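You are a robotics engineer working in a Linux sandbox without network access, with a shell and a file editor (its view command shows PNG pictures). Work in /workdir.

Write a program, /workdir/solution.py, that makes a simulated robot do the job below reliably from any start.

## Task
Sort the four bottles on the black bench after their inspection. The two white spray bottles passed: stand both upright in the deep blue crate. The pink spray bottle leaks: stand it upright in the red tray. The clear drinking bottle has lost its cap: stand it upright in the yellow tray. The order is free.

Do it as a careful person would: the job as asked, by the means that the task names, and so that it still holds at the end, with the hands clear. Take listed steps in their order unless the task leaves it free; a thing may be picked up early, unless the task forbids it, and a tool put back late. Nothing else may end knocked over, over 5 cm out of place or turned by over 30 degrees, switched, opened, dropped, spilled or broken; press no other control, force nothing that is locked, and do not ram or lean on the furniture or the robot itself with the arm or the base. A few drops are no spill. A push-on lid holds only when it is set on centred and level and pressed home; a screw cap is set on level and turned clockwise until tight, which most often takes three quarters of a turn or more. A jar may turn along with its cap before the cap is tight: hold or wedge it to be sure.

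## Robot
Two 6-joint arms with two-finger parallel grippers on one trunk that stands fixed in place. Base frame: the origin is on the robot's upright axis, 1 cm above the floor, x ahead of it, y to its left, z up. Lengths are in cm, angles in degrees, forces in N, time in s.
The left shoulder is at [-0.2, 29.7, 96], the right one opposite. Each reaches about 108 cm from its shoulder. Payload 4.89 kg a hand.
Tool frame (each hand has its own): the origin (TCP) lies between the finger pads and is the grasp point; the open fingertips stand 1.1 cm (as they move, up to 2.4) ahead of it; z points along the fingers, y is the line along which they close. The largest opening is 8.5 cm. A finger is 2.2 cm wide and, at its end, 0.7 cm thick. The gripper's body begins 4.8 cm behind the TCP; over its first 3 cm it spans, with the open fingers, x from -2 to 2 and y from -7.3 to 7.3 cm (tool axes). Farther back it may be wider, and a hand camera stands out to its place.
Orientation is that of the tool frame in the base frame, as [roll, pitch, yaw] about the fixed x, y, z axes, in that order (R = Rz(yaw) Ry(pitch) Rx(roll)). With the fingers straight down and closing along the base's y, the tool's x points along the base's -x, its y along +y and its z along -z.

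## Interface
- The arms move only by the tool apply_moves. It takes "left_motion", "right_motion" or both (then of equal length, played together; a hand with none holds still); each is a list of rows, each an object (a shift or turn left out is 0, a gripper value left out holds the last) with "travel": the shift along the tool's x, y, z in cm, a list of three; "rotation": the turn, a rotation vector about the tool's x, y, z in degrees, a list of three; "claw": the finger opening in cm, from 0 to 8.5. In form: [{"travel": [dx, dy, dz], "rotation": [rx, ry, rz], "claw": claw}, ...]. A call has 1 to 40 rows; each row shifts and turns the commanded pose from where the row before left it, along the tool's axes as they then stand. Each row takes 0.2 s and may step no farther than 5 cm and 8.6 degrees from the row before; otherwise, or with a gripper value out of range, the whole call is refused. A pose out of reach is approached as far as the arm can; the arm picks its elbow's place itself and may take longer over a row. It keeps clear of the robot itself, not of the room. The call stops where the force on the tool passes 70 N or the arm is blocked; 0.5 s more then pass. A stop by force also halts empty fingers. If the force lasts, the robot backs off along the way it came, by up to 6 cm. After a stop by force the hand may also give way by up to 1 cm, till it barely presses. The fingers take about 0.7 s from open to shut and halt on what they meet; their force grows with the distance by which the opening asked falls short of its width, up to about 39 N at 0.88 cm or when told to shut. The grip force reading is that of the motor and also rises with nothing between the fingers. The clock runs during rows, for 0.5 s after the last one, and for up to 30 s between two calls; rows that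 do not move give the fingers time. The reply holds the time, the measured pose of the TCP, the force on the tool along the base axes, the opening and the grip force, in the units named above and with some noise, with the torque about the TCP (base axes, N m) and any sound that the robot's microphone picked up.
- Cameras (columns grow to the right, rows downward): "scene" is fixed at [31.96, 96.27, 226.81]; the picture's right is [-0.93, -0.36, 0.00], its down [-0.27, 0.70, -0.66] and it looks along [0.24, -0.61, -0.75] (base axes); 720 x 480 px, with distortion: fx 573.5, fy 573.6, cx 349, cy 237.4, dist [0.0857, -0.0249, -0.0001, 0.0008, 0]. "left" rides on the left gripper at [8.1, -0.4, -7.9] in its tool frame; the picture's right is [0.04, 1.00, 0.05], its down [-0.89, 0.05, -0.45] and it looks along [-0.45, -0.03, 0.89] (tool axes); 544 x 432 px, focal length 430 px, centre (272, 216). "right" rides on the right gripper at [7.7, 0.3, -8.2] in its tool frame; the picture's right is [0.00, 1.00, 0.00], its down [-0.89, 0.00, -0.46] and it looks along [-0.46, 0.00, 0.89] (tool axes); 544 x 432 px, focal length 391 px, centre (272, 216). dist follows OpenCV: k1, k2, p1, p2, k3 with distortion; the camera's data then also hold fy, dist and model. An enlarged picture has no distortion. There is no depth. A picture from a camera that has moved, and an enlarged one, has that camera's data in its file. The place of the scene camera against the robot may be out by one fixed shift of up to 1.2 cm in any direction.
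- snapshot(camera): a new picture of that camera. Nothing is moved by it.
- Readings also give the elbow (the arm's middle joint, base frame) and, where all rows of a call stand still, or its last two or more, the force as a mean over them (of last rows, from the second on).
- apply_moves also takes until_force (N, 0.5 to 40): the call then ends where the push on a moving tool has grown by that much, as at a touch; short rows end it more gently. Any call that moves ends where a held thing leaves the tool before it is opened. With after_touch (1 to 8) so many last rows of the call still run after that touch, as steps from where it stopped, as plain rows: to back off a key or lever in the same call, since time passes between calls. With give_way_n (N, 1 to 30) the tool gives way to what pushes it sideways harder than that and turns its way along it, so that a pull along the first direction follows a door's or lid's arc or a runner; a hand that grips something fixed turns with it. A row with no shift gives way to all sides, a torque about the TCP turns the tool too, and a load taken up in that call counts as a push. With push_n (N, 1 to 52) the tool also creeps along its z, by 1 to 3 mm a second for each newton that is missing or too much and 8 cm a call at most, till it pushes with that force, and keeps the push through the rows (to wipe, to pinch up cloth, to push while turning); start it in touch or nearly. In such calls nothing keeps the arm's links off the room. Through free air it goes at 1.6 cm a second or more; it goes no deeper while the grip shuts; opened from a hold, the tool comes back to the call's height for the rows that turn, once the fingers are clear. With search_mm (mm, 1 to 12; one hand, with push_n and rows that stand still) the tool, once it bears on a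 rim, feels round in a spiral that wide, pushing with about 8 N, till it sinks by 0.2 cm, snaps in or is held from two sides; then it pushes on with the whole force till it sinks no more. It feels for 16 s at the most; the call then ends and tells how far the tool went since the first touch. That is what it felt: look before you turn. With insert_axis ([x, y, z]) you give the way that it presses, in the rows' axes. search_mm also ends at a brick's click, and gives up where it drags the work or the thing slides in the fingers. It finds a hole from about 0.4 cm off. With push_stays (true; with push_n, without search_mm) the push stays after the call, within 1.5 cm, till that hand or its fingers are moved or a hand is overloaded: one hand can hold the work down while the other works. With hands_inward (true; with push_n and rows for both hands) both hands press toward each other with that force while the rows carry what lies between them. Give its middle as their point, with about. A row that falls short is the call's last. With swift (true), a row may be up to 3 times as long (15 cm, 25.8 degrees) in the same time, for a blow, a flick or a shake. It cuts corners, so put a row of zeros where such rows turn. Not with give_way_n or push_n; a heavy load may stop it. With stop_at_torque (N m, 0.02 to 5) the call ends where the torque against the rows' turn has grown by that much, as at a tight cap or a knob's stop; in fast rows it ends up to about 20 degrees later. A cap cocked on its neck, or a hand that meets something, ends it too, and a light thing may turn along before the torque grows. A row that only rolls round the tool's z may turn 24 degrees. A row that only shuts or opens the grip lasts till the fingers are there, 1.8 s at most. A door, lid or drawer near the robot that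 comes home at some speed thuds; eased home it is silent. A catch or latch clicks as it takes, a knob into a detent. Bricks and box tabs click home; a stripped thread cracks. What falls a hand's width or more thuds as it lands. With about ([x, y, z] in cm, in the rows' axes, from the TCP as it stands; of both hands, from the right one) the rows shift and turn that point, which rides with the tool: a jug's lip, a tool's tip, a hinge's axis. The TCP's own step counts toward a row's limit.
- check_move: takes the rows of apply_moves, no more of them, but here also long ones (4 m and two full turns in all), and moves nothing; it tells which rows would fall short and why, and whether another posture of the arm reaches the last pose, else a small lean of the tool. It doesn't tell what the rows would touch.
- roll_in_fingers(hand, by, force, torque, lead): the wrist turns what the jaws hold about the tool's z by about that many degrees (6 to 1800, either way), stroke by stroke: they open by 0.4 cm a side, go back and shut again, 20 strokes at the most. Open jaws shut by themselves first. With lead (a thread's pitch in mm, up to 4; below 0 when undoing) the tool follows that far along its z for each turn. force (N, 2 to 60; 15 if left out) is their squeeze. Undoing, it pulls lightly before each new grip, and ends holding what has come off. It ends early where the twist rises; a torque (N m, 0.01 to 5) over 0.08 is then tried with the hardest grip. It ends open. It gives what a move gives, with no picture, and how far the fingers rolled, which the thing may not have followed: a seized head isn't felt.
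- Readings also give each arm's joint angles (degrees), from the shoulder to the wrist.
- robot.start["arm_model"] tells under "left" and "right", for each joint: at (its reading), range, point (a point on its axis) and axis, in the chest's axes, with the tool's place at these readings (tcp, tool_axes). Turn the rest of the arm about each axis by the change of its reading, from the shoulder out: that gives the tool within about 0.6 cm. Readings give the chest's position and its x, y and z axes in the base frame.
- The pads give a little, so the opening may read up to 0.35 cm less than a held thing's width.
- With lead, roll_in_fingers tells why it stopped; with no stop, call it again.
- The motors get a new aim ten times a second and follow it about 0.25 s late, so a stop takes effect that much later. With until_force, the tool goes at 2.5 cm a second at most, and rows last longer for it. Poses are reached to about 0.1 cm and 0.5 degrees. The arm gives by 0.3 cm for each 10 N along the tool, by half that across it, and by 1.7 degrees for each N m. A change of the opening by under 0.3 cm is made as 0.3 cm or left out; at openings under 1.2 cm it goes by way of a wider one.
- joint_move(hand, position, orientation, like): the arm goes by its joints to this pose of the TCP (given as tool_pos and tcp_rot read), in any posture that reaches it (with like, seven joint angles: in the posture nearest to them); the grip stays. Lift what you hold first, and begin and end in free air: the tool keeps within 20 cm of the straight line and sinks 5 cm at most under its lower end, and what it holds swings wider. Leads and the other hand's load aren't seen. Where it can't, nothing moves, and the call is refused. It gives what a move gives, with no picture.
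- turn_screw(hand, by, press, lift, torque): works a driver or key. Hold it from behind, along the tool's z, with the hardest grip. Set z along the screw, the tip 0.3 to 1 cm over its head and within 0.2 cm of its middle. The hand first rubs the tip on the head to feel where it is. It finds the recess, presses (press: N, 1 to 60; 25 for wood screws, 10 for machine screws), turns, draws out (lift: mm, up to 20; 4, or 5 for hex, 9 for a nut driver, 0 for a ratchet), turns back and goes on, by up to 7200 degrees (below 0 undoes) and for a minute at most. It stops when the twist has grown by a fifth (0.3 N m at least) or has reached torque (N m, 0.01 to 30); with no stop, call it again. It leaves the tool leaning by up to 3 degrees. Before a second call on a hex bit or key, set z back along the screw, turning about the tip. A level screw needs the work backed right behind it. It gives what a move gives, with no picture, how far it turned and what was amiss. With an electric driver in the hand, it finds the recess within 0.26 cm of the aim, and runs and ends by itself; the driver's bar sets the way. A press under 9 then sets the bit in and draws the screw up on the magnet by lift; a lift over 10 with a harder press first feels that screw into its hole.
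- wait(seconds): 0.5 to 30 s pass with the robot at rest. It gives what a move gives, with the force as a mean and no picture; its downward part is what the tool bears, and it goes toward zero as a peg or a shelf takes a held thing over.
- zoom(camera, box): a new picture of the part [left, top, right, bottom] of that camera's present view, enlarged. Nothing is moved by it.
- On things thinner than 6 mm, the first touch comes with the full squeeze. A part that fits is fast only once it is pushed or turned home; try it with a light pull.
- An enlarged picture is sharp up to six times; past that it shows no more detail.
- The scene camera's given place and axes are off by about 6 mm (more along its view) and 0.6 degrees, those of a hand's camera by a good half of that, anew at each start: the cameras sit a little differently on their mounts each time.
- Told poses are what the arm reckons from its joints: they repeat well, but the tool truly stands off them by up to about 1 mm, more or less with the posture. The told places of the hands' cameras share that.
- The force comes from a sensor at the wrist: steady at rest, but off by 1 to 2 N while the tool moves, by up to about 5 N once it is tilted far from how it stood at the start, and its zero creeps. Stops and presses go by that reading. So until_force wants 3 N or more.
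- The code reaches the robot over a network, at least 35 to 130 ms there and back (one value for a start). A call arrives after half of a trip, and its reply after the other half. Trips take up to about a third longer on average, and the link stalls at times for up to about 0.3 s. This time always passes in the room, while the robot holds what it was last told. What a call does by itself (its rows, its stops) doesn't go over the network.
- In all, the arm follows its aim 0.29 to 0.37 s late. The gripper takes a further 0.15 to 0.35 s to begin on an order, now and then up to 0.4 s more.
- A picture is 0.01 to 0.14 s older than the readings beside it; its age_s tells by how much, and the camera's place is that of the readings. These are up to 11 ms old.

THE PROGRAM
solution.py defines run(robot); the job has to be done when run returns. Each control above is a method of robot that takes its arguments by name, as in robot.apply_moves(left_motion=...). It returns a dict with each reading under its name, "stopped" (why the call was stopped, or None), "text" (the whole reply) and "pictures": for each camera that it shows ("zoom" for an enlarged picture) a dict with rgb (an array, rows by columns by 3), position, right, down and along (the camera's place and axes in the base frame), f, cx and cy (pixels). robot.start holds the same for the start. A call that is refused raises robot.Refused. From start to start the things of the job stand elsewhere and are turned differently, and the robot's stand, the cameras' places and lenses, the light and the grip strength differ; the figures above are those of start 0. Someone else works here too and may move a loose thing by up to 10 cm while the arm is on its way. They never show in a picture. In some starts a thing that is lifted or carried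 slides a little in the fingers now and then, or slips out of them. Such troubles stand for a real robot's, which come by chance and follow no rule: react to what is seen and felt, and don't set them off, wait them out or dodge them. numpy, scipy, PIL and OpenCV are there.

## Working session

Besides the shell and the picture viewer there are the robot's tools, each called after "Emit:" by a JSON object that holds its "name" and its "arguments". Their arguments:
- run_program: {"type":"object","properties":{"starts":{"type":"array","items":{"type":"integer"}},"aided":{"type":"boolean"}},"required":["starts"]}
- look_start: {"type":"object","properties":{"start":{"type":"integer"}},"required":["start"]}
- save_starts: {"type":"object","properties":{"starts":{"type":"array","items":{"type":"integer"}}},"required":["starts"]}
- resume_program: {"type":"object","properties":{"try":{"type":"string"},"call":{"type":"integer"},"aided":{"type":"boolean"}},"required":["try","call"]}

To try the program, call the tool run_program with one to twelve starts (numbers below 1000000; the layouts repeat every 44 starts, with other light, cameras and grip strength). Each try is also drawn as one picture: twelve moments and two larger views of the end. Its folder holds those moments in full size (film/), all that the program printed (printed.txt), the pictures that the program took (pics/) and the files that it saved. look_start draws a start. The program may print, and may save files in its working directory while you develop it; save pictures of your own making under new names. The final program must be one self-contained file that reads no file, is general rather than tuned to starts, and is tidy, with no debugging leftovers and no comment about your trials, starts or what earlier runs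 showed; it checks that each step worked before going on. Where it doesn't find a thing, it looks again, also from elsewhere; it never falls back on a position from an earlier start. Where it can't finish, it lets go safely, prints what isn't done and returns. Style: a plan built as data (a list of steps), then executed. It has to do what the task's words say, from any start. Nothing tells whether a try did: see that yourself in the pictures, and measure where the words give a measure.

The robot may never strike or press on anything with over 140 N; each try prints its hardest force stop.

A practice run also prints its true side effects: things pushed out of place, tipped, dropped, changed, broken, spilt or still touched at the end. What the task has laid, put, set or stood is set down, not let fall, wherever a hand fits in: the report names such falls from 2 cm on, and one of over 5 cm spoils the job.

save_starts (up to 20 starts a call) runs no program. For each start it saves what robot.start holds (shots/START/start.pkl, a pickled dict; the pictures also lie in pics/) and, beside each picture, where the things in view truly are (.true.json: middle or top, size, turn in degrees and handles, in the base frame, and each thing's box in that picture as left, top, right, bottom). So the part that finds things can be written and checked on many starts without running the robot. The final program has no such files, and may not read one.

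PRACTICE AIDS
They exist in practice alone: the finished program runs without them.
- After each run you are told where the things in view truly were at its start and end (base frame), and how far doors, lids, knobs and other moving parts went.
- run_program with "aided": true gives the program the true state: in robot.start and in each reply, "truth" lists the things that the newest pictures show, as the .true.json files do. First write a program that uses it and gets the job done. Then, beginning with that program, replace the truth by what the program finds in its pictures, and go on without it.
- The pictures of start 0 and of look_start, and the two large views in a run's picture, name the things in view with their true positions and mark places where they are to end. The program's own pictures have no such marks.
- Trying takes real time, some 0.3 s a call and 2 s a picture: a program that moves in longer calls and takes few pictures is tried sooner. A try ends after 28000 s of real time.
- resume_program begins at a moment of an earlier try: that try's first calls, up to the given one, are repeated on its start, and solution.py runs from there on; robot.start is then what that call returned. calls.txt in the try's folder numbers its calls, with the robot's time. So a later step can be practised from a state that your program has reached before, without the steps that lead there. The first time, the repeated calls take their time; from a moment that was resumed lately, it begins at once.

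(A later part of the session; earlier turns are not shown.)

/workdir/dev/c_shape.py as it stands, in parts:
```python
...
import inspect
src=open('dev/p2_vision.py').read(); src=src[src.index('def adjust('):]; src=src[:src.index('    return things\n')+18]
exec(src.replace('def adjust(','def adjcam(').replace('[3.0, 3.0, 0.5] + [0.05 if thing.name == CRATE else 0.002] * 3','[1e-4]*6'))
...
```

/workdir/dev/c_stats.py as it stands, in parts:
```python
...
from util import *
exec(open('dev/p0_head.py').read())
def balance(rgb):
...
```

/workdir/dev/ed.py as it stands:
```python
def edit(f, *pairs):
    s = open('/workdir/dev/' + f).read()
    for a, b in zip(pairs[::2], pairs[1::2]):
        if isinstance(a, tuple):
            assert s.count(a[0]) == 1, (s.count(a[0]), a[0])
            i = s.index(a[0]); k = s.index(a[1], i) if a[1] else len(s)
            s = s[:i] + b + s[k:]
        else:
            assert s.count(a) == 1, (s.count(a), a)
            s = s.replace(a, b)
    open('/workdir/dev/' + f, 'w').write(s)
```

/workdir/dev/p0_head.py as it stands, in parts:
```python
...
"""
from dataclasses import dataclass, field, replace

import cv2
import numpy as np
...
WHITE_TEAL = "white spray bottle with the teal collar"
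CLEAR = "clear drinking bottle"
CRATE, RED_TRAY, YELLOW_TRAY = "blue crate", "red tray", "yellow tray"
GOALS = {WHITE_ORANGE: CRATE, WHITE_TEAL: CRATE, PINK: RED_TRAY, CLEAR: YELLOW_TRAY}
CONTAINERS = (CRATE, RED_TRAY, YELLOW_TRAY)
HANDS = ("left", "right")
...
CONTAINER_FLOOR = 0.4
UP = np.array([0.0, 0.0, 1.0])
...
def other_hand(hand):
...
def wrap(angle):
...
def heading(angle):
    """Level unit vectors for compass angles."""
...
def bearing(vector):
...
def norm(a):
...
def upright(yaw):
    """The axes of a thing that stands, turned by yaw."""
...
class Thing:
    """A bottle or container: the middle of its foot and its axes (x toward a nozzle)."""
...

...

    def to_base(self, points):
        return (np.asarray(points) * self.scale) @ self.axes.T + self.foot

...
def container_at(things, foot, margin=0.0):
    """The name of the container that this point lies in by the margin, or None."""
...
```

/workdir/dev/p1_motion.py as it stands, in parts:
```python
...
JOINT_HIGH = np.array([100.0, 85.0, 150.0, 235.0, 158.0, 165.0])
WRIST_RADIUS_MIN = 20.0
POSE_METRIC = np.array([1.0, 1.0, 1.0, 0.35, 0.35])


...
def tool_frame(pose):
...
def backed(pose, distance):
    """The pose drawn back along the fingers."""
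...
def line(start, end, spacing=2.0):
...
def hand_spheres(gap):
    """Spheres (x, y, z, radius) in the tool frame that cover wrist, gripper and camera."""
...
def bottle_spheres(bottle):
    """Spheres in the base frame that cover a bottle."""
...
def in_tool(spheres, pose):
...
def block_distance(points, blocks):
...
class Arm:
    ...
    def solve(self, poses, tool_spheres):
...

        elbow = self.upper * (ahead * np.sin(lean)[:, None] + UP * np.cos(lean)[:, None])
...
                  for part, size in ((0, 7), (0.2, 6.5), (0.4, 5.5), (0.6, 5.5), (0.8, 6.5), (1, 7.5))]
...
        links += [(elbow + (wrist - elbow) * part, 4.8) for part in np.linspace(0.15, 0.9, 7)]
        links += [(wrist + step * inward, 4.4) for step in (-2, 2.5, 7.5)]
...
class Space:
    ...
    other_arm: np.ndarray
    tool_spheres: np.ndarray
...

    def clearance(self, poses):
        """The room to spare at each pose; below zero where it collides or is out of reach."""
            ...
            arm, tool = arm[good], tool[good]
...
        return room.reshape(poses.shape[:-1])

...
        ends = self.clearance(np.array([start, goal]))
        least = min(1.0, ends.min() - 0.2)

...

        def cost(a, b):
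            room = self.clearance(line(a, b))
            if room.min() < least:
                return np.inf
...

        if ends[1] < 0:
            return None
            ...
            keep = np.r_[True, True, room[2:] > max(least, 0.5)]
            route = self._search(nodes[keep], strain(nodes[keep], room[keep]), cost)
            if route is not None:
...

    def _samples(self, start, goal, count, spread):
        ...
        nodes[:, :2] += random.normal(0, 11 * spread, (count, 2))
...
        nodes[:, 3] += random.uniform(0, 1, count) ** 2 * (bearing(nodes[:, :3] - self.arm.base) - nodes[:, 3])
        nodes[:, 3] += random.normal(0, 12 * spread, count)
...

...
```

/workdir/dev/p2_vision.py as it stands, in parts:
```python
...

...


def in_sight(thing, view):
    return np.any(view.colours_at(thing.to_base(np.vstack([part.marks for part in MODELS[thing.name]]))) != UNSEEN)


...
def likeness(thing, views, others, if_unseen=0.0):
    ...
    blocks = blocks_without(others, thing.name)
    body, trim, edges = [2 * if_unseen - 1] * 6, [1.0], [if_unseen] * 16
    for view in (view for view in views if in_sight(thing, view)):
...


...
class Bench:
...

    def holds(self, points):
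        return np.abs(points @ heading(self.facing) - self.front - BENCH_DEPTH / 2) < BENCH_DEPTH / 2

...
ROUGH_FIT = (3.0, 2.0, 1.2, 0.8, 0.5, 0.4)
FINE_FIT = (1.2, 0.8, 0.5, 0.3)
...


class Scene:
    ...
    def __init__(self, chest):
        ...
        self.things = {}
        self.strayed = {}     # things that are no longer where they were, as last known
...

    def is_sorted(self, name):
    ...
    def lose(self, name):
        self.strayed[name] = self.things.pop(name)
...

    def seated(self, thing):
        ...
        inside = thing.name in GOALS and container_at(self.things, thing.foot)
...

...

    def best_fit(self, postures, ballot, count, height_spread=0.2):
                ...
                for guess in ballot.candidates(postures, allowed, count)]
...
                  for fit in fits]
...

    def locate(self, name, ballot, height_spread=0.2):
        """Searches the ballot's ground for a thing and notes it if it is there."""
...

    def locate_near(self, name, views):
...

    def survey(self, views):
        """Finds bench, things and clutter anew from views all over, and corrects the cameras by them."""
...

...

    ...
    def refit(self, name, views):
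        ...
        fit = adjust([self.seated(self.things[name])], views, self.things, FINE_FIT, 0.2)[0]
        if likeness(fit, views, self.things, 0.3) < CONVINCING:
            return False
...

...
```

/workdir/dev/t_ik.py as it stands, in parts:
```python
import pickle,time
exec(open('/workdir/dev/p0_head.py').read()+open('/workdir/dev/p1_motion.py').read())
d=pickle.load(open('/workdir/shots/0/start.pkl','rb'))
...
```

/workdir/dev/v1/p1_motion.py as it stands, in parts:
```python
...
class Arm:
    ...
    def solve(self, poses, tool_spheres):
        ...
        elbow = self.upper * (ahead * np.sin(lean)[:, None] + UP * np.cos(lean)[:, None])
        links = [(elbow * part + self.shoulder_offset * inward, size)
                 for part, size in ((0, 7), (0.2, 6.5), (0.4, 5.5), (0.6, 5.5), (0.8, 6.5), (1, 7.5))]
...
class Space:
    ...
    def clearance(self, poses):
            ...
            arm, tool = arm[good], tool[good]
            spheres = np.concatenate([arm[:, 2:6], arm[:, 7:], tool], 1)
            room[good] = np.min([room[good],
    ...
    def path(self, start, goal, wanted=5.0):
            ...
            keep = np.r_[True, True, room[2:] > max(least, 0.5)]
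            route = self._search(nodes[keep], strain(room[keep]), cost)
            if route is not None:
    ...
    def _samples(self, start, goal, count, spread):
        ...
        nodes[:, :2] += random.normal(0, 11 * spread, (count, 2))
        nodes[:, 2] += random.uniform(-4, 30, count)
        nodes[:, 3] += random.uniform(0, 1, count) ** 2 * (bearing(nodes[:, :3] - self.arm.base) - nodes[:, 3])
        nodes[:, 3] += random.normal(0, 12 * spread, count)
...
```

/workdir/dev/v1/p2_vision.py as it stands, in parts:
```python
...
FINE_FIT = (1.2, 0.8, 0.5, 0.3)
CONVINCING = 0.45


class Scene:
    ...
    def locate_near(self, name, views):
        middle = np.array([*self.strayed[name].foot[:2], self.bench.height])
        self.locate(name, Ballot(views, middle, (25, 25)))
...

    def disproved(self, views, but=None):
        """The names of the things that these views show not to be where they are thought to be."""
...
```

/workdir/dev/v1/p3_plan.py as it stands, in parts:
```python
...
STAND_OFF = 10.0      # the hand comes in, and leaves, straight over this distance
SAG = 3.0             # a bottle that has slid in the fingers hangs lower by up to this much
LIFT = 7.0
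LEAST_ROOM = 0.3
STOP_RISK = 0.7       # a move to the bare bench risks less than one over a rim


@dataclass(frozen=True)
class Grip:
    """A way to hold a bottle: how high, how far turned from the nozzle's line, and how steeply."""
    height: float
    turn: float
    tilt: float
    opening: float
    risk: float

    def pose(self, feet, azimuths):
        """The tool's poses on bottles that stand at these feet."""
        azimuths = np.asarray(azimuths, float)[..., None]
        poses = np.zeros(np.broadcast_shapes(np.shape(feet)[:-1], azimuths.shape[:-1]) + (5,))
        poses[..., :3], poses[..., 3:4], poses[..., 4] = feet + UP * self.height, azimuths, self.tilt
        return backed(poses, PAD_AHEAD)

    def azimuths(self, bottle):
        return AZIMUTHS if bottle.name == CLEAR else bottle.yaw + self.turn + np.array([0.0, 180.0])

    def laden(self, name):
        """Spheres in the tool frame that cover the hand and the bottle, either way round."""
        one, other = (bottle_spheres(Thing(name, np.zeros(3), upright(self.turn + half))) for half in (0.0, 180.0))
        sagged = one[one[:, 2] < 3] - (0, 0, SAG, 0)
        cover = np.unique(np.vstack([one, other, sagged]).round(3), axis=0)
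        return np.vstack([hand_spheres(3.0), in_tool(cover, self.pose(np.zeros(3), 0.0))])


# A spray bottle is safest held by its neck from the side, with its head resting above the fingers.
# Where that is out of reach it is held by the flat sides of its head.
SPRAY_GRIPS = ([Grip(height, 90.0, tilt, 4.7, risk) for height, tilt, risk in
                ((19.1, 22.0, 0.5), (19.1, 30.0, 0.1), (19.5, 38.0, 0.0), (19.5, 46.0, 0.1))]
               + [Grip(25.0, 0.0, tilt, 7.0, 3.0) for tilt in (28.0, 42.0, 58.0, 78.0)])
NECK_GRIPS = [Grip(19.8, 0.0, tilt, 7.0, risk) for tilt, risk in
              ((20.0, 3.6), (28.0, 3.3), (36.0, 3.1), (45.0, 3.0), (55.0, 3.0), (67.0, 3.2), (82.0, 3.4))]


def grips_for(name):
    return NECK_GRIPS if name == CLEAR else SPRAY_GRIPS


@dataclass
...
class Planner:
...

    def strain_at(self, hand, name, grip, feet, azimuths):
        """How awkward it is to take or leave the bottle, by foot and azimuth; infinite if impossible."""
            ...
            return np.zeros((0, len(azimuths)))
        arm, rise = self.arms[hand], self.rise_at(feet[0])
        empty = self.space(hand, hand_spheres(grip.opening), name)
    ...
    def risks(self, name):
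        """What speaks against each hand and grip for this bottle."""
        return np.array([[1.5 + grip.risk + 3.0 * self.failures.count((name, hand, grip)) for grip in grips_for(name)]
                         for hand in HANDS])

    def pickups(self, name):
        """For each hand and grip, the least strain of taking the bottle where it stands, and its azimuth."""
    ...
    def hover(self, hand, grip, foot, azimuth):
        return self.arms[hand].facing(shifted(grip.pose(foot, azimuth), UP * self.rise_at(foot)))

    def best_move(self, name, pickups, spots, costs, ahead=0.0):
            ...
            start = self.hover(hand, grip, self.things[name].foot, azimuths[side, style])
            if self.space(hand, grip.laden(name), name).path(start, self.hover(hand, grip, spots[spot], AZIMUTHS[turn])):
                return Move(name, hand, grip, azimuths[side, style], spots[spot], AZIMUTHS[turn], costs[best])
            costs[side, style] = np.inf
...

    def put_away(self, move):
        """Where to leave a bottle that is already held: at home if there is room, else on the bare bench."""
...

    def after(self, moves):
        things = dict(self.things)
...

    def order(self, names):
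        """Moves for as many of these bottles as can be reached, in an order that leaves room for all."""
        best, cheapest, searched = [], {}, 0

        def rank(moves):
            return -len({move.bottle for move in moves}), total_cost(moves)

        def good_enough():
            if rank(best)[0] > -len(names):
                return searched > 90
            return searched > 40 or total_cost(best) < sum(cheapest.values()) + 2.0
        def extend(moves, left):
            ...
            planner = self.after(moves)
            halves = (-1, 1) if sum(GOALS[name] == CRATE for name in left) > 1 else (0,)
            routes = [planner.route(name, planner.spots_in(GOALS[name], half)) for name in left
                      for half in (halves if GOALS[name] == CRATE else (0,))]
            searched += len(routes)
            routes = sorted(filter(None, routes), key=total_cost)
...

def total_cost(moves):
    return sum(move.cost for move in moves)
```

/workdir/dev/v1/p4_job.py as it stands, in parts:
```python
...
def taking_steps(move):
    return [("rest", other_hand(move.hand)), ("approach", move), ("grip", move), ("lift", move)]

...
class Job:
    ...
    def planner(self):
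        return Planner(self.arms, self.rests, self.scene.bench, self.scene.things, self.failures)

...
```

```bash
cd /workdir && python3 - <<'E'
exec(open('/workdir/dev/ed.py').read())
edit('p1_motion.py',
('''        links = [(elbow * part + self.shoulder_offset''','''        links += [(elbow + (wrist'''),
'''        links = [(0 * inward, 7.5), ((self.shoulder_offset + 3) * inward, 7.5)]
        links += [(elbow * part + self.shoulder_offset * inward, size)
                  for part, size in ((0, 7), (0.2, 6.5), (0.4, 5.5), (0.6, 5.5), (0.8, 6.5), (1, 7.5))]
        links += [(elbow + 7 * inward, 6.5), (elbow, 6.5)]
''',
'''    tool_spheres: np.ndarray

    def clearance''','''    tool_spheres: np.ndarray
    wanted: float = 5.0   # the room that a path keeps where it can
    climb: float = 0.0    # by how much each cm of height makes a path dearer

    def clearance''',
('''            spheres = np.concatenate([arm[:, 2:6]''','''        if ends[1] < 0:'''),
'''            spheres = np.concatenate([arm, tool], 1)
            distances = block_distance(spheres[..., :3], self.blocks) - spheres[..., 3]
            distances[:, :4] *= 5.0       # the shoulder hardly moves, so it needs little room
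            room[good] = np.min([room[good], distances.min(1), sphere_gap(spheres, self.other_arm) - 4.0,
                                 sphere_gap(tool[:, 3:], arm[:, :16])], 0)
        return room.reshape(poses.shape[:-1])

    def path(self, start, goal):
        """Waypoints from start to goal, or None."""
        ends = self.clearance(np.array([start, goal]))
        least = min(1.0, ends.min() - 0.2)

        def strain(poses, room):
            return (1.0 + 12.0 * np.clip(1.0 - room / self.wanted, 0, None) ** 2
                    + self.climb * (poses[:, 2] - min(start[2], goal[2])))

        def cost(a, b):
            room = self.clearance(line(a, b))
            if room.min() < least:
                return np.inf
            return 2.0 + norm((b - a) * POSE_METRIC) * strain(line(a, b), room).mean()

''',
'strain(room[keep]), cost)','strain(nodes[keep], room[keep]), cost)',
'''        nodes[:, 2] += random.uniform(-4, 30, count)
''','''        nodes[:, 2] = np.maximum(nodes[:, 2] + 40 * random.uniform(0, 1, count) ** 1.3 - 8, min(start[2], goal[2]))
''')
edit('p2_vision.py',
'[if_unseen] * 6, [1.0],','[2 * if_unseen - 1] * 6, [1.0],',
'''        return replace(thing, foot=np.array([*thing.foot[:2], self.bench.height + CONTAINER_FLOOR * bool(inside)]))
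''','''        height = self.bench.height + (CONTAINER_FLOOR if inside else 0.0)
        return replace(thing, foot=np.array([*thing.foot[:2], height]), axes=upright(thing.yaw))

    def ballot_at(self, thing, views, half):
        return Ballot(views, np.array([*thing.foot[:2], self.bench.height]), (half, half))
''',
('''        return max(((likeness(fit''','''    def locate(self'''),
'''        scores = [likeness(fit, ballot.views, others) * (fit.fallen == postures[0].fallen and has_room(fit, others))
                  for fit in fits]
        return max(scores), fits[np.argmax(scores)]

''',
'''def in_sight(thing, view):''','''def has_room(thing, others):
    """False for a bottle that would lie inside another one."""
    return thing.name in CONTAINERS or all(sphere_gap(bottle_spheres(thing), bottle_spheres(other)) > -2.5
                                           for other in others.values() if other.name in GOALS)


def in_sight(thing, view):''',
('''        middle = np.array([*self.strayed''','''    def survey'''),'''        self.locate(name, self.ballot_at(self.strayed[name], views, 28))

''',
'''        self.strayed[name] = self.things.pop(name)
''','''        self.strayed[name] = self.things.pop(name)
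        self.losses.append(name)
''',
'''as last known
''','''as last known
        self.losses = []
''',
('''    def disproved(self''',None),
'''    def has_moved(self, name, views):
        """Whether the views show the thing's place empty, or show it better at another place nearby."""
        thing = self.things[name]
        score = likeness(thing, views, self.things, 1.0)
        if not REFUTED < score < BEYOND_DOUBT or thing.fallen:
            return score <= REFUTED
        rival_score, rival = self.best_fit([replace(thing, foot=np.zeros(3))], self.ballot_at(thing, views, 13), 2)
        return rival_score > score + 0.12 and norm(rival.foot - thing.foot) > 1.8


''',
'''CONVINCING = 0.45
BEYOND_DOUBT = 0.7
''','''REFUTED, CONVINCING, BEYOND_DOUBT = 0.3, 0.45, 0.75      # grades of likeness
''')
edit('p0_head.py','''    def to_base''','''    def lean_toward(self, azimuth):
        return np.degrees(np.arctan2(heading(azimuth) @ self.axes[:, 2], self.axes[2, 2]))

    def to_base''')
E
cat > dev/t_moved.py <<'E'
exec(open('/workdir/dev/vlib.py').read())
from collections import defaultdict
rng=np.random.default_rng(0); hit=defaultdict(list); fa=[]; n=0
for d in sys.argv[1:]:
    L=loadlog(d); G=L['log']
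    for i,e in enumerate(G):
        if e['cam']!='scene' or e['tag'] not in('approach','carry'): continue
        V=[mkview(L,k) for k in (G[i-1:i+1] if e['tag']=='approach' else [e])]
        if e['tag']=='carry' and G[i-1]['tag']=='carry': V.append(mkview(L,G[i-1]))
        j=jobat(L,G[i+1] if e['tag']=='approach' else e); S=j.scene
        for name in list(S.things):
            if e['held'] and name==e['held'][0]: continue
            n+=1
            if S.has_moved(name,V): fa.append((d,i,SHORT[name],round(likeness(S.things[name],V,S.things,1.0),2)))
        if e['tag']=='carry': name=GOALS[e['held'][0]]
        else: name=min([k for k in GOALS if k in S.things],key=lambda k:norm((S.things[k].foot-backed(j.pose(G[i-1]['cam']),-10)[:3])[:2]))
        if name not in S.things: continue
        t=S.things[name]
        for r in (2.5,4,7,10):
            S.things[name]=replace(t,foot=t.foot+r*heading(rng.uniform(0,360)))
            if name in GOALS: ok=(not S.refit(name,V)) or S.has_moved(name,V) or norm(S.things[name].foot-t.foot)<0.5
            else: ok=S.has_moved(name,V)
            hit[SHORT[name],r].append(ok); S.things[name]=t
print(n,'false',fa); print({k:'%d/%d'%(sum(v),len(v)) for k,v in sorted(hit.items())})
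E
time python3 dev/t_moved.py runs/011_*
```

```text
561 false []
{('clear', 2.5): '12/13', ('clear', 4): '12/13', ('clear', 7): '13/13', ('clear', 10): '13/13', ('crate', 2.5): '13/22', ('crate', 4): '15/22', ('crate', 7): '19/22', ('crate', 10): '20/22', ('pink', 2.5): '10/10', ('pink', 4): '9/10', ('pink', 7): '10/10', ('pink', 10): '10/10', ('red', 2.5): '9/10', ('red', 4): '10/10', ('red', 7): '10/10', ('red', 10): '10/10', ('w-or', 2.5): '11/11', ('w-or', 4): '10/11', ('w-or', 7): '11/11', ('w-or', 10): '10/11', ('w-tl', 2.5): '11/11', ('w-tl', 4): '11/11', ('w-tl', 7): '11/11', ('w-tl', 10): '11/11', ('yel', 2.5): '9/9', ('yel', 4): '9/9', ('yel', 7): '9/9', ('yel', 10): '9/9'}
real	0m15.882s
user	0m15.857s
sys	0m0.569s
```

```bash
cd /workdir && python3 - <<'E'
exec(open('/workdir/dev/ed.py').read())
edit('p2_vision.py',
'''        if not REFUTED < score < BEYOND_DOUBT or thing.fallen:''','''        if not REFUTED < score < 0.92 or thing.fallen:''',
'score + 0.12 and','score + 0.05 and',
'FINE_FIT = (1.2, 0.8, 0.5, 0.3)','FINE_FIT = (1.5, 1.2, 0.8, 0.8, 0.5, 0.3)')
E
sed -i 's/            hit\[SHORT/            if not ok and name in GOALS: print(d,i,SHORT[name],r,S.things[name].foot-t.foot,likeness(S.things[name],V,S.things))\n            hit[SHORT/' dev/t_moved.py; time python3 dev/t_moved.py runs/011_*
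```

```text
runs/011_start25 35 clear 2.5 [-0.67  1.13 -0.07] 0.5382346054621502
runs/011_start28 35 w-tl 2.5 [ 0.02 -0.81  0.03] 0.47418829745982055
runs/011_start33 29 pink 2.5 [0.13 0.52 0.04] 0.6071569339133972
runs/011_start33 35 w-or 10 [ 1.57 -2.64  0.01] 0.5121212121212121
561 false []
{('clear', 2.5): '12/13', ('clear', 4): '13/13', ('clear', 7): '13/13', ('clear', 10): '13/13', ('crate', 2.5): '13/22', ('crate', 4): '15/22', ('crate', 7): '20/22', ('crate', 10): '21/22', ('pink', 2.5): '9/10', ('pink', 4): '10/10', ('pink', 7): '10/10', ('pink', 10): '10/10', ('red', 2.5): '10/10', ('red', 4): '10/10', ('red', 7): '10/10', ('red', 10): '10/10', ('w-or', 2.5): '11/11', ('w-or', 4): '11/11', ('w-or', 7): '11/11', ('w-or', 10): '10/11', ('w-tl', 2.5): '10/11', ('w-tl', 4): '11/11', ('w-tl', 7): '11/11', ('w-tl', 10): '11/11', ('yel', 2.5): '9/9', ('yel', 4): '9/9', ('yel', 7): '9/9', ('yel', 10): '9/9'}
real	0m28.109s
user	0m28.300s
sys	0m0.428s
```

```bash
cd /workdir && python3 - <<'E'
exec(open('/workdir/dev/ed.py').read())
edit('p2_vision.py',
('''        rival_score, rival = self''','''and norm(rival'''),
'''        _, rival = self.best_fit([replace(thing, foot=np.zeros(3))], self.ballot_at(thing, views, 13), 2)
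        return likeness(rival, views, self.things, 1.0) > score + 0.08 ''')
E
sed -i 's/^        t=S.things\[name\]/        t=S.things[name]; LK[SHORT[name]].append(round(likeness(t,V,S.things,0.3),2))/; s/fa=\[\]; n=0/fa=[]; n=0; LK=defaultdict(list)/' dev/t_moved.py; echo 'print({k:np.sort(v)[:5].tolist() for k,v in LK.items()})' >> dev/t_moved.py;  time python3 dev/t_moved.py runs/011_*
```

```text
runs/011_start25 35 clear 2.5 [-0.67  1.13 -0.07] 0.5382346054621502
runs/011_start28 35 w-tl 2.5 [ 0.02 -0.81  0.03] 0.47418829745982055
runs/011_start33 29 pink 2.5 [0.13 0.52 0.04] 0.6071569339133972
561 false [('runs/011_start17', 25, 'clear', np.float64(0.79)), ('runs/011_start17', 29, 'clear', np.float64(0.77))]
{('clear', 2.5): '12/13', ('clear', 4): '13/13', ('clear', 7): '13/13', ('clear', 10): '13/13', ('crate', 2.5): '15/22', ('crate', 4): '15/22', ('crate', 7): '20/22', ('crate', 10): '21/22', ('pink', 2.5): '9/10', ('pink', 4): '10/10', ('pink', 7): '10/10', ('pink', 10): '10/10', ('red', 2.5): '10/10', ('red', 4): '10/10', ('red', 7): '10/10', ('red', 10): '10/10', ('w-or', 2.5): '11/11', ('w-or', 4): '11/11', ('w-or', 7): '11/11', ('w-or', 10): '11/11', ('w-tl', 2.5): '10/11', ('w-tl', 4): '11/11', ('w-tl', 7): '11/11', ('w-tl', 10): '11/11', ('yel', 2.5): '9/9', ('yel', 4): '9/9', ('yel', 7): '9/9', ('yel', 10): '9/9'}
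{'w-or': [0.62, 0.63, 0.79, 0.8, 0.82], 'crate': [0.43, 0.65, 0.7, 0.71, 0.75], 'pink': [0.65, 0.72, 0.73, 0.77, 0.82], 'red': [0.74, 0.78, 0.81, 0.82, 0.83], 'w-tl': [0.72, 0.76, 0.79, 0.8, 0.81], 'clear': [0.6, 0.64, 0.69, 0.7, 0.71], 'yel': [0.84, 0.85, 0.85, 0.86, 0.87]}
real	0m29.730s
user	0m30.028s
sys	0m0.332s
```

```bash
cd /workdir && python3 - <<'E'
exec(open('/workdir/dev/ed.py').read())
edit('p2_vision.py',
('''        score = likeness(thing, views, self.things, 1.0)''',None),
'''        if likeness(thing, views, self.things, 1.0) < REFUTED:
            return True
        if thing.fallen or not any(in_sight(thing, view) for view in views):
            return False
        _, rival = self.best_fit([replace(thing, foot=np.zeros(3))], self.ballot_at(thing, views, 13), 2)
        here, there = (likeness(option, views, self.things, 0.5) for option in (thing, rival))
        return there > max(here, 0.55) + 0.07 and norm(rival.foot - thing.foot) > 1.8


''',
'''        if likeness(fit, views, self.things, 0.3) < CONVINCING:''','''        if likeness(fit, views, self.things, REFUTED) < CONVINCING:''',
'0.3, 0.45, 0.75','0.3, 0.5, 0.75')

edit('p3_plan.py',
('''SAG = 3.0''','''LEAST_ROOM ='''),'''LIFT = 4.0            # a bottle is carried this high over bench and rims, and higher by its sag
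''',
('''@dataclass(frozen=True)''','''    def strain_at'''),
'''@dataclass(frozen=True)
class Grip:
    """A way to hold a bottle."""
    height: float
    turn: float           # from the nozzle's line to the hand's azimuth
    width: float
    opening: float
    sag: float            # how much lower the bottle may hang once it has slid in the fingers
    tilt: float = 0.0
    risk: float = 0.0

    def tilted(self, tilts, risks=0.0):
        return [replace(self, tilt=float(tilt), risk=float(risk)) for tilt, risk in np.broadcast(tilts, risks)]

    def pose(self, feet, azimuths, leans=0.0):
        """The tool's poses on bottles at these feet that lean by so much toward the azimuths."""
        poses = np.zeros(np.broadcast_shapes(np.shape(feet)[:-1], np.shape(azimuths)) + (5,))
        poses[..., :3], poses[..., 3], poses[..., 4] = feet, azimuths, leans - 90.0
        poses = backed(poses, -self.height)
        poses[..., 4] = leans + self.tilt
        return backed(poses, PAD_AHEAD)

    def on(self, bottle, azimuth):
        return self.pose(bottle.foot, azimuth, bottle.lean_toward(azimuth))

    def azimuths(self, bottle):
        if bottle.fallen:
            return bearing(bottle.axes[:, 2]) + np.array([0.0, 180.0])
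        return AZIMUTHS if bottle.name == CLEAR else bottle.yaw + self.turn + np.array([0.0, 180.0])

    def laden(self, name):
        """Spheres in the tool frame that cover the hand and the bottle, either way round."""
        one, other = (bottle_spheres(Thing(name, np.zeros(3), upright(self.turn + half))) for half in (0.0, 180.0))
        sagged = one[one[:, 2] < 3] - (0, 0, self.sag, 0)
        cover = np.unique(np.vstack([one, other, sagged]).round(3), axis=0)
        return np.vstack([hand_spheres(self.width), in_tool(cover, self.pose(np.zeros(3), 0.0))])


# A spray bottle is safest held by its neck from the side, with its head resting above the fingers.
# Where that is out of reach it is held by the flat sides of its head.
SPRAY_NECK = Grip(height=19.1, turn=90.0, width=3.1, opening=4.7, sag=3.0)
SPRAY_HEAD = Grip(height=25.0, turn=0.0, width=2.7, opening=7.0, sag=3.0)
CLEAR_NECK = Grip(height=19.8, turn=0.0, width=2.9, opening=7.0, sag=0.0)
CLEAR_BODY = Grip(height=9.0, turn=0.0, width=6.1, opening=8.5, sag=0.0)
SPRAY_GRIPS = (SPRAY_NECK.tilted((22, 30), (0.5, 0.1)) + replace(SPRAY_NECK, height=19.5).tilted((38, 46), (0.0, 0.1))
               + SPRAY_HEAD.tilted((28, 42, 58, 78), 3.0))
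CLEAR_GRIPS = CLEAR_NECK.tilted((20, 28, 36, 45, 55, 67, 82), (3.6, 3.3, 3.1, 3.0, 3.0, 3.2, 3.4))


def grips_for(name):
    return CLEAR_GRIPS if name == CLEAR else SPRAY_GRIPS


def grips_for_fallen(bottle):
    """The grips that close along a level line on a fallen bottle, with the hand either way round."""
    if bottle.name == CLEAR:
        grips = CLEAR_NECK.tilted((-10, 12, 22, 35, 50, 65), 0.5) + CLEAR_BODY.tilted((-30, -15, 0, 15, 22, 30))
    elif abs(bottle.axes[2, 1]) > abs(bottle.axes[2, 0]):
        grips = SPRAY_NECK.tilted((-25, -10, 10, 20, 30, 42))
    else:
        grips = SPRAY_HEAD.tilted((-10, 10, 22, 35, 50, 65))
    return grips + [replace(grip, tilt=180.0 - grip.tilt) for grip in grips]


@dataclass
class Move:
    """One bottle brought by one hand to a spot in a container or on the bare bench."""
    bottle: str
    hand: str
    grip: Grip
    azimuth: float
    spot: np.ndarray
    end_azimuth: float
    cost: float
    end_lean: float = 0.0

    def end_pose(self):
        return self.grip.pose(self.spot, self.end_azimuth, self.end_lean)

    def outcome(self, bottle):
        turn = tool_frame(self.end_pose()) @ tool_frame(self.grip.on(bottle, self.azimuth)).T
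        return replace(bottle, foot=self.spot, axes=turn @ bottle.axes)

    def swing(self, bottle, count=13):
        """The tool's poses that bring a fallen bottle round, with the edge of its foot just off the ground."""
        leans = np.linspace(bottle.lean_toward(self.azimuth), self.end_lean, count)
        raised = half_thickness(bottle) * np.abs(np.sin(np.radians(leans)))[:, None] * UP
        feet = np.linspace(bottle.foot - raised[0], self.spot - raised[-1], count) + raised + 0.8 * UP
        return self.grip.pose(feet, self.azimuth + np.linspace(0, wrap(self.end_azimuth - self.azimuth), count), leans)


def half_thickness(bottle):
    """How high the axis of a fallen bottle lies over the ground when it lies flat."""
    return bottle.size[np.argmax(np.abs(bottle.axes[2, :2]))] / 2


@dataclass
class Planner:
    """Chooses hands, grips, spots and their order for one state of the bench."""
    arms: dict
    rests: dict
    bench: Bench
    things: dict
    berths: list          # boxes round the places where things have strayed
    failures: list        # moves that did not work out

    def space(self, hand, tool_spheres, without=None, other_pose=None, bench_top=True):
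        other = other_hand(hand)
        blocks = FIXED_BLOCKS + self.bench.blocks()[0 if bench_top else 1:] + self.berths
        other_arm = self.arms[other].spheres(self.rests[other] if other_pose is None else other_pose, hand_spheres(8.5))
        return Space(self.arms[hand], blocks + blocks_without(self.things, without), other_arm, tool_spheres)

    def carrying_space(self, hand, name, grip, other_pose=None):
        """The space for a hand that holds a bottle, which is carried low."""
        return replace(self.space(hand, grip.laden(name), name, other_pose), wanted=2.7 + grip.sag / 2, climb=0.3)

    def rise_at(self, foot, grip):
        """How far a bottle is raised to get clear of this place."""
        container = container_at(self.things, foot)
        return LIFT + grip.sag + (self.things[container].size[2] - CONTAINER_FLOOR if container else 0.0)

    def spots_in(self, container, zone=(0, 0)):
        """Places for a bottle in a container, or in one end or corner of it."""
        thing = self.things[container]
        places = [(0, 0), (-2, 0), (2, 0)]
        if container == CRATE:
            along, across = thing.size[:2] / 2 - (9.0, 8.5)
            places = [(x * along, y * across) for x in (-1, -0.6, 0, 0.6, 1) for y in (-1, 0, 1)
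                      if zone[0] in (0, np.sign(x)) and zone[1] in (0, y)]
        return np.array([thing.foot + thing.axes @ (x, y, CONTAINER_FLOOR) for x, y in places])

    def bare_spots(self):
        """The places on the bare bench that lie most handy for both arms."""
        spots = [spot for spot in self.bench.bare if not container_at(self.things, spot, -6.0)
                 and all(norm(spot - move.spot) > 1.0 for move in self.failures)]
        spots.sort(key=lambda spot: sum((norm(spot - arm.base) - 65.0) ** 2 for arm in self.arms.values()))
        return np.array(spots[:45]).reshape(-1, 3)

''',
'self.arms[hand], self.rise_at(feet[0])','self.arms[hand], self.rise_at(feet[0], grip)',
('''        return np.array([[1.5 + grip.risk''','''    def pickups'''),
'''        return np.array([[self.risk(name, hand, grip) for grip in grips_for(name)] for hand in HANDS])

    def risk(self, name, hand, grip):
        failed = sum((move.bottle, move.hand, move.grip) == (name, hand, grip) for move in self.failures)
        return 1.5 + grip.risk + 0.5 * failed ** 3

''',
'UP * self.rise_at(foot)))','UP * self.rise_at(foot, grip)))',
'''            if self.space(hand, grip.laden(name), name).path(start, self.hover(hand, grip, spots[spot], AZIMUTHS[turn])):
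''','''            if self.carrying_space(hand, name, grip).path(start, self.hover(hand, grip, spots[spot], AZIMUTHS[turn])):
''',
('''    def put_away''','''    def after('''),
'''    def put_away(self, move, pose):
        """Where on the bare bench to leave a bottle that is held at this pose, or None."""
        spots = self.bare_spots()
        costs = self.strain_at(move.hand, move.bottle, move.grip, spots, AZIMUTHS)
        costs += 0.03 * norm(spots - pose[:3])[:, None]
        if not np.isfinite(costs).any():
            return None
        spot, turn = np.unravel_index(np.argmin(costs), costs.shape)
        return replace(move, spot=spots[spot], end_azimuth=AZIMUTHS[turn])

''',
('''    def order(self, names):''','''        best, cheapest'''),
'''    def swings(self, name, standing):
        """The moves, cheapest first, that stand a fallen bottle up, or else lay it more handily."""
        bottle, moves = self.things[name], []
        shifts = [np.zeros(3)] + [far * heading(way) for far in (7.0, 14.0, 22.0) for way in np.arange(0.0, 360.0, 45.0)]
        spots = [spot for spot in np.array([*bottle.foot[:2], self.bench.height]) + shifts if self.bench.holds(spot, 5.0)]
        spots = [spot + UP * (CONTAINER_FLOOR * bool(container_at(self.things, spot))
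                              + half_thickness(bottle) * (not standing)) for spot in spots]
        for hand, grip in product(HANDS, grips_for_fallen(bottle) if spots else []):
            for azimuth in grip.azimuths(bottle):
                taking = self.risk(name, hand, grip) + self.access(hand, name, grip, grip.on(bottle, azimuth))
                wrist = self.arms[hand].spheres(grip.on(bottle, azimuth), hand_spheres(grip.opening)[:WRIST_SPHERES])
                if np.isinf(taking) or sphere_gap(wrist, bottle_spheres(bottle)) < -0.3:
                    continue
                lean = 0.0 if standing else 90.0 * np.sign(bottle.lean_toward(azimuth))
                options = [Move(name, hand, grip, azimuth, spot, azimuth + turn,
                                taking + abs(turn) / 90.0 + norm(spot - bottle.foot) / 14.0, lean)
                           for spot in spots for turn in np.arange(-150.0, 151.0, 30.0)]
                leaving = self.access(hand, name, grip, np.array([move.end_pose() for move in options]))
                moves += [replace(move, cost=move.cost + cost + (0.0 if standing else self.unhandy(move.outcome(bottle))))
                          for move, cost in zip(options, leaving) if np.isfinite(cost)]
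        return filter(self.swing_is_free, sorted(moves, key=lambda move: move.cost)[:1500])

    def access(self, hand, name, grip, poses):
        """How tight it is for the open hand to get to these poses on the bottle and away."""
        space = self.space(hand, hand_spheres(grip.opening), name)
        return tightness(np.min([space.clearance(backed(poses, back)) for back in (0, STAND_OFF / 2, STAND_OFF)], 0))

    def unhandy(self, bottle):
        """How far a lying bottle is from pointing away from an arm, at the middle of its reach."""
        offsets = [bottle.foot - arm.base for arm in self.arms.values()]
        return min(abs(norm(offset) - 50.0) / 5.0 + abs(wrap(bearing(bottle.axes[:, 2]) - bearing(offset))) / 45.0
                   for offset in offsets)

    def swing_is_free(self, move):
        """Whether the hand stays clear all the way, and the bottle gets no nearer to what it touches."""
        bottle = self.things[move.bottle]
        way, hand = move.swing(bottle, 25), hand_spheres(move.grip.width)
        load = np.vstack([hand, in_tool(bottle_spheres(bottle), move.grip.on(bottle, move.azimuth))])
        room = self.space(move.hand, load, move.bottle, bench_top=False).clearance(way)
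        return (room[-1] > 1.0 and np.all(room > np.minimum(np.maximum.accumulate(room) - 0.3, LEAST_ROOM))
                and self.space(move.hand, hand, move.bottle).clearance(way).min() > LEAST_ROOM)

    def righting(self, name):
        """The moves that stand a fallen bottle up: one, or two where it is first laid more handily."""
        for move in self.swings(name, True):
            return [move]
        for first in islice(self.swings(name, False), 12):
            for second in self.after([first]).swings(name, True):
                return [first, second]
        return []

    def sorting(self, names):
        """Moves for as many of these bottles as can be reached. One in the crate makes room if it has to."""
        attempts = [(names, CRATE_ENDS)]
        for_crate = [name for name in GOALS if GOALS[name] == CRATE and name in self.things
                     and not self.things[name].fallen]
        if len(for_crate) > 1 and set(for_crate) & set(names):
            attempts.append((list(dict.fromkeys(names + for_crate)), CRATE_CORNERS))
        best = []
        for attempt in attempts:
            if len(bottles_of(best) & set(names)) < len(names):
                best = max(best, self.order(*attempt), key=lambda moves: len(bottles_of(moves) & set(names)))
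        return best

    def order(self, names, zones):
        """Searches for an order, and for a zone of the crate for its first bottle, that leave room for all."""
''',
'''            return -len({move.bottle for move in moves}), total_cost(moves)''','''            return -len(bottles_of(moves)), total_cost(moves)''',
'return searched > 90','return searched > 45 * len(zones)',
('''            halves = (-1, 1)''','''            searched +='''),
'''            shared = sum(GOALS[name] == CRATE for name in left) > 1
            routes = [planner.route(name, planner.spots_in(GOALS[name], zone)) for name in left
                      for zone in (zones if shared and GOALS[name] == CRATE else [(0, 0)])]
''',
'''def total_cost(moves):''','''def bottles_of(moves):
    return {move.bottle for move in moves}


def total_cost(moves):''',
'''LEAST_ROOM = 0.3
''','''LEAST_ROOM = 0.3
CRATE_ENDS, CRATE_CORNERS = [(-1, 0), (1, 0)], list(product((-1, 1), (-1, 1)))
''')
edit('p0_head.py','''field, replace
''','''field, replace
from itertools import islice, product
''')
edit('p1_motion.py','''WRIST_RADIUS_MIN = 20.0
''','''WRIST_RADIUS_MIN = 20.0
WRIST_SPHERES = 9     # so many of the hand's spheres come before those of the fingers
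''')
edit('p2_vision.py','''    def holds(self, points):''','''    def holds(self, points, margin=0.0):''','''BENCH_DEPTH / 2) < BENCH_DEPTH / 2''','''BENCH_DEPTH / 2) < BENCH_DEPTH / 2 - margin''')
E
cat > dev/t_right.py <<'E'
exec(open('/workdir/dev/vlib.py').read())
from collections import Counter
rng=np.random.default_rng(0); C=Counter(); T=[]
for d in sys.argv[2:]:
    L=pickle.load(open(d+'/log.pkl','rb')); e=L['log'][-1]
    for k in range(int(sys.argv[1])):
        j=jobat(L,e); S=j.scene; name=(CLEAR,WHITE_TEAL)[k%2]; S.things.pop(name,None)
        bl=blocks_without(S.things,None)+S.bench.clutter
        while 1:
            roll=0 if name==CLEAR else rng.choice([90,90,270,270,0,180])
            ax=Rotation.from_euler('zyz',(roll,90,rng.uniform(0,360)),degrees=True).as_matrix()
            t=Thing(name,np.zeros(3),ax); f=S.bench.facing
            mid=heading(f)*(S.bench.front+rng.uniform(8,55))+heading(f+90)*rng.uniform(-55,35)
            t.foot=mid-ax[:,2]*10+UP*(S.bench.height+half_thickness(t)); sp=bottle_spheres(t)
            if (block_distance(sp[:,:3],bl)-sp[:,3]).min()>-0.3: break
        S.things[name]=t; t0=time.time(); m=j.planner().righting(name); T.append(time.time()-t0)
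        r=min(norm((mid-a.base)[:2]) for a in j.arms.values())
        C[SHORT[name],container_at(S.things,t.foot) or ('far' if r>80 else 'near'),len(m)]+=1
        if not m: a=min(j.arms.values(),key=lambda a:norm(mid-a.base)); print(SHORT[name],roll,'r',round(r),'head',round(wrap(bearing(ax[:,2])-bearing(mid-a.base))),container_at(S.things,t.foot) or '',end=' | ')
print(); print(sorted(C.items())); print(np.mean(T),max(T))
E
sed -i 's/return Planner(self.arms, self.rests, self.scene.bench, self.scene.things, self.failures)/return Planner(self.arms, self.rests, self.scene.bench, self.scene.things, [], self.failures)/' dev/p4_job.py
python3 dev/t_moved.py runs/011_* | tail -3 | cut -c1-260 & python3 dev/t_right.py 10 runs/011_*; wait
```

```text
561 false []
{('clear', 2.5): '12/13', ('clear', 4): '13/13', ('clear', 7): '13/13', ('clear', 10): '13/13', ('crate', 2.5): '13/22', ('crate', 4): '15/22', ('crate', 7): '19/22', ('crate', 10): '20/22', ('pink', 2.5): '9/10', ('pink', 4): '10/10', ('pink', 7): '10/10', ('
{'w-or': [0.62, 0.63, 0.79, 0.8, 0.82], 'crate': [0.43, 0.65, 0.7, 0.71, 0.75], 'pink': [0.65, 0.72, 0.73, 0.77, 0.82], 'red': [0.74, 0.78, 0.81, 0.82, 0.83], 'w-tl': [0.72, 0.76, 0.79, 0.8, 0.81], 'clear': [0.6, 0.64, 0.69, 0.7, 0.71], 'yel': [0.84, 0.85, 0.8
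clear 0 r 81 head 19  | clear 0 r 57 head -109  | w-tl 0 r 62 head 140  | w-tl 0 r 85 head -14  | clear 0 r 91 head -38  | w-tl 270 r 89 head 9  | w-tl 180 r 78 head 33  | clear 0 r 55 head -121 blue crate | w-tl 270 r 76 head 5  | clear 0 r 101 head -146  | clear 0 r 95 head 164 blue crate | w-tl 270 r 77 head -9  | clear 0 r 72 head -88  | w-tl 0 r 93 head -81  | w-tl 90 r 86 head 63  | clear 0 r 62 head 14  | w-tl 0 r 92 head -123  | clear 0 r 82 head 11  | clear 0 r 90 head -42  | w-tl 90 r 91 head -153  | clear 0 r 95 head 70  | w-tl 90 r 89 head -179  | w-tl 180 r 63 head 27  | clear 0 r 59 head -152  | w-tl 180 r 56 head -116  | w-tl 90 r 84 head 122  | w-tl 90 r 91 head 139  | w-tl 0 r 91 head -177  | w-tl 180 r 68 head -24  | w-tl 270 r 90 head -73  | w-tl 180 r 92 head 139  | w-tl 90 r 81 head -88  | w-tl 180 r 64 head -46  | 
[(('clear', 'blue crate', 0), 2), (('clear', 'far', 0), 6), (('clear', 'far', 1), 1), (('clear', 'far', 2), 5), (('clear', 'near', 0), 4), (('clear', 'near', 1), 29), (('clear', 'near', 2), 3), (('w-tl', 'far', 0), 13), (('w-tl', 'far', 1), 1), (('w-tl', 'far', 2), 7), (('w-tl', 'near', 0), 8), (('w-tl', 'near', 1), 19), (('w-tl', 'near', 2), 2)]
0.8653240013122558 8.393448114395142
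```

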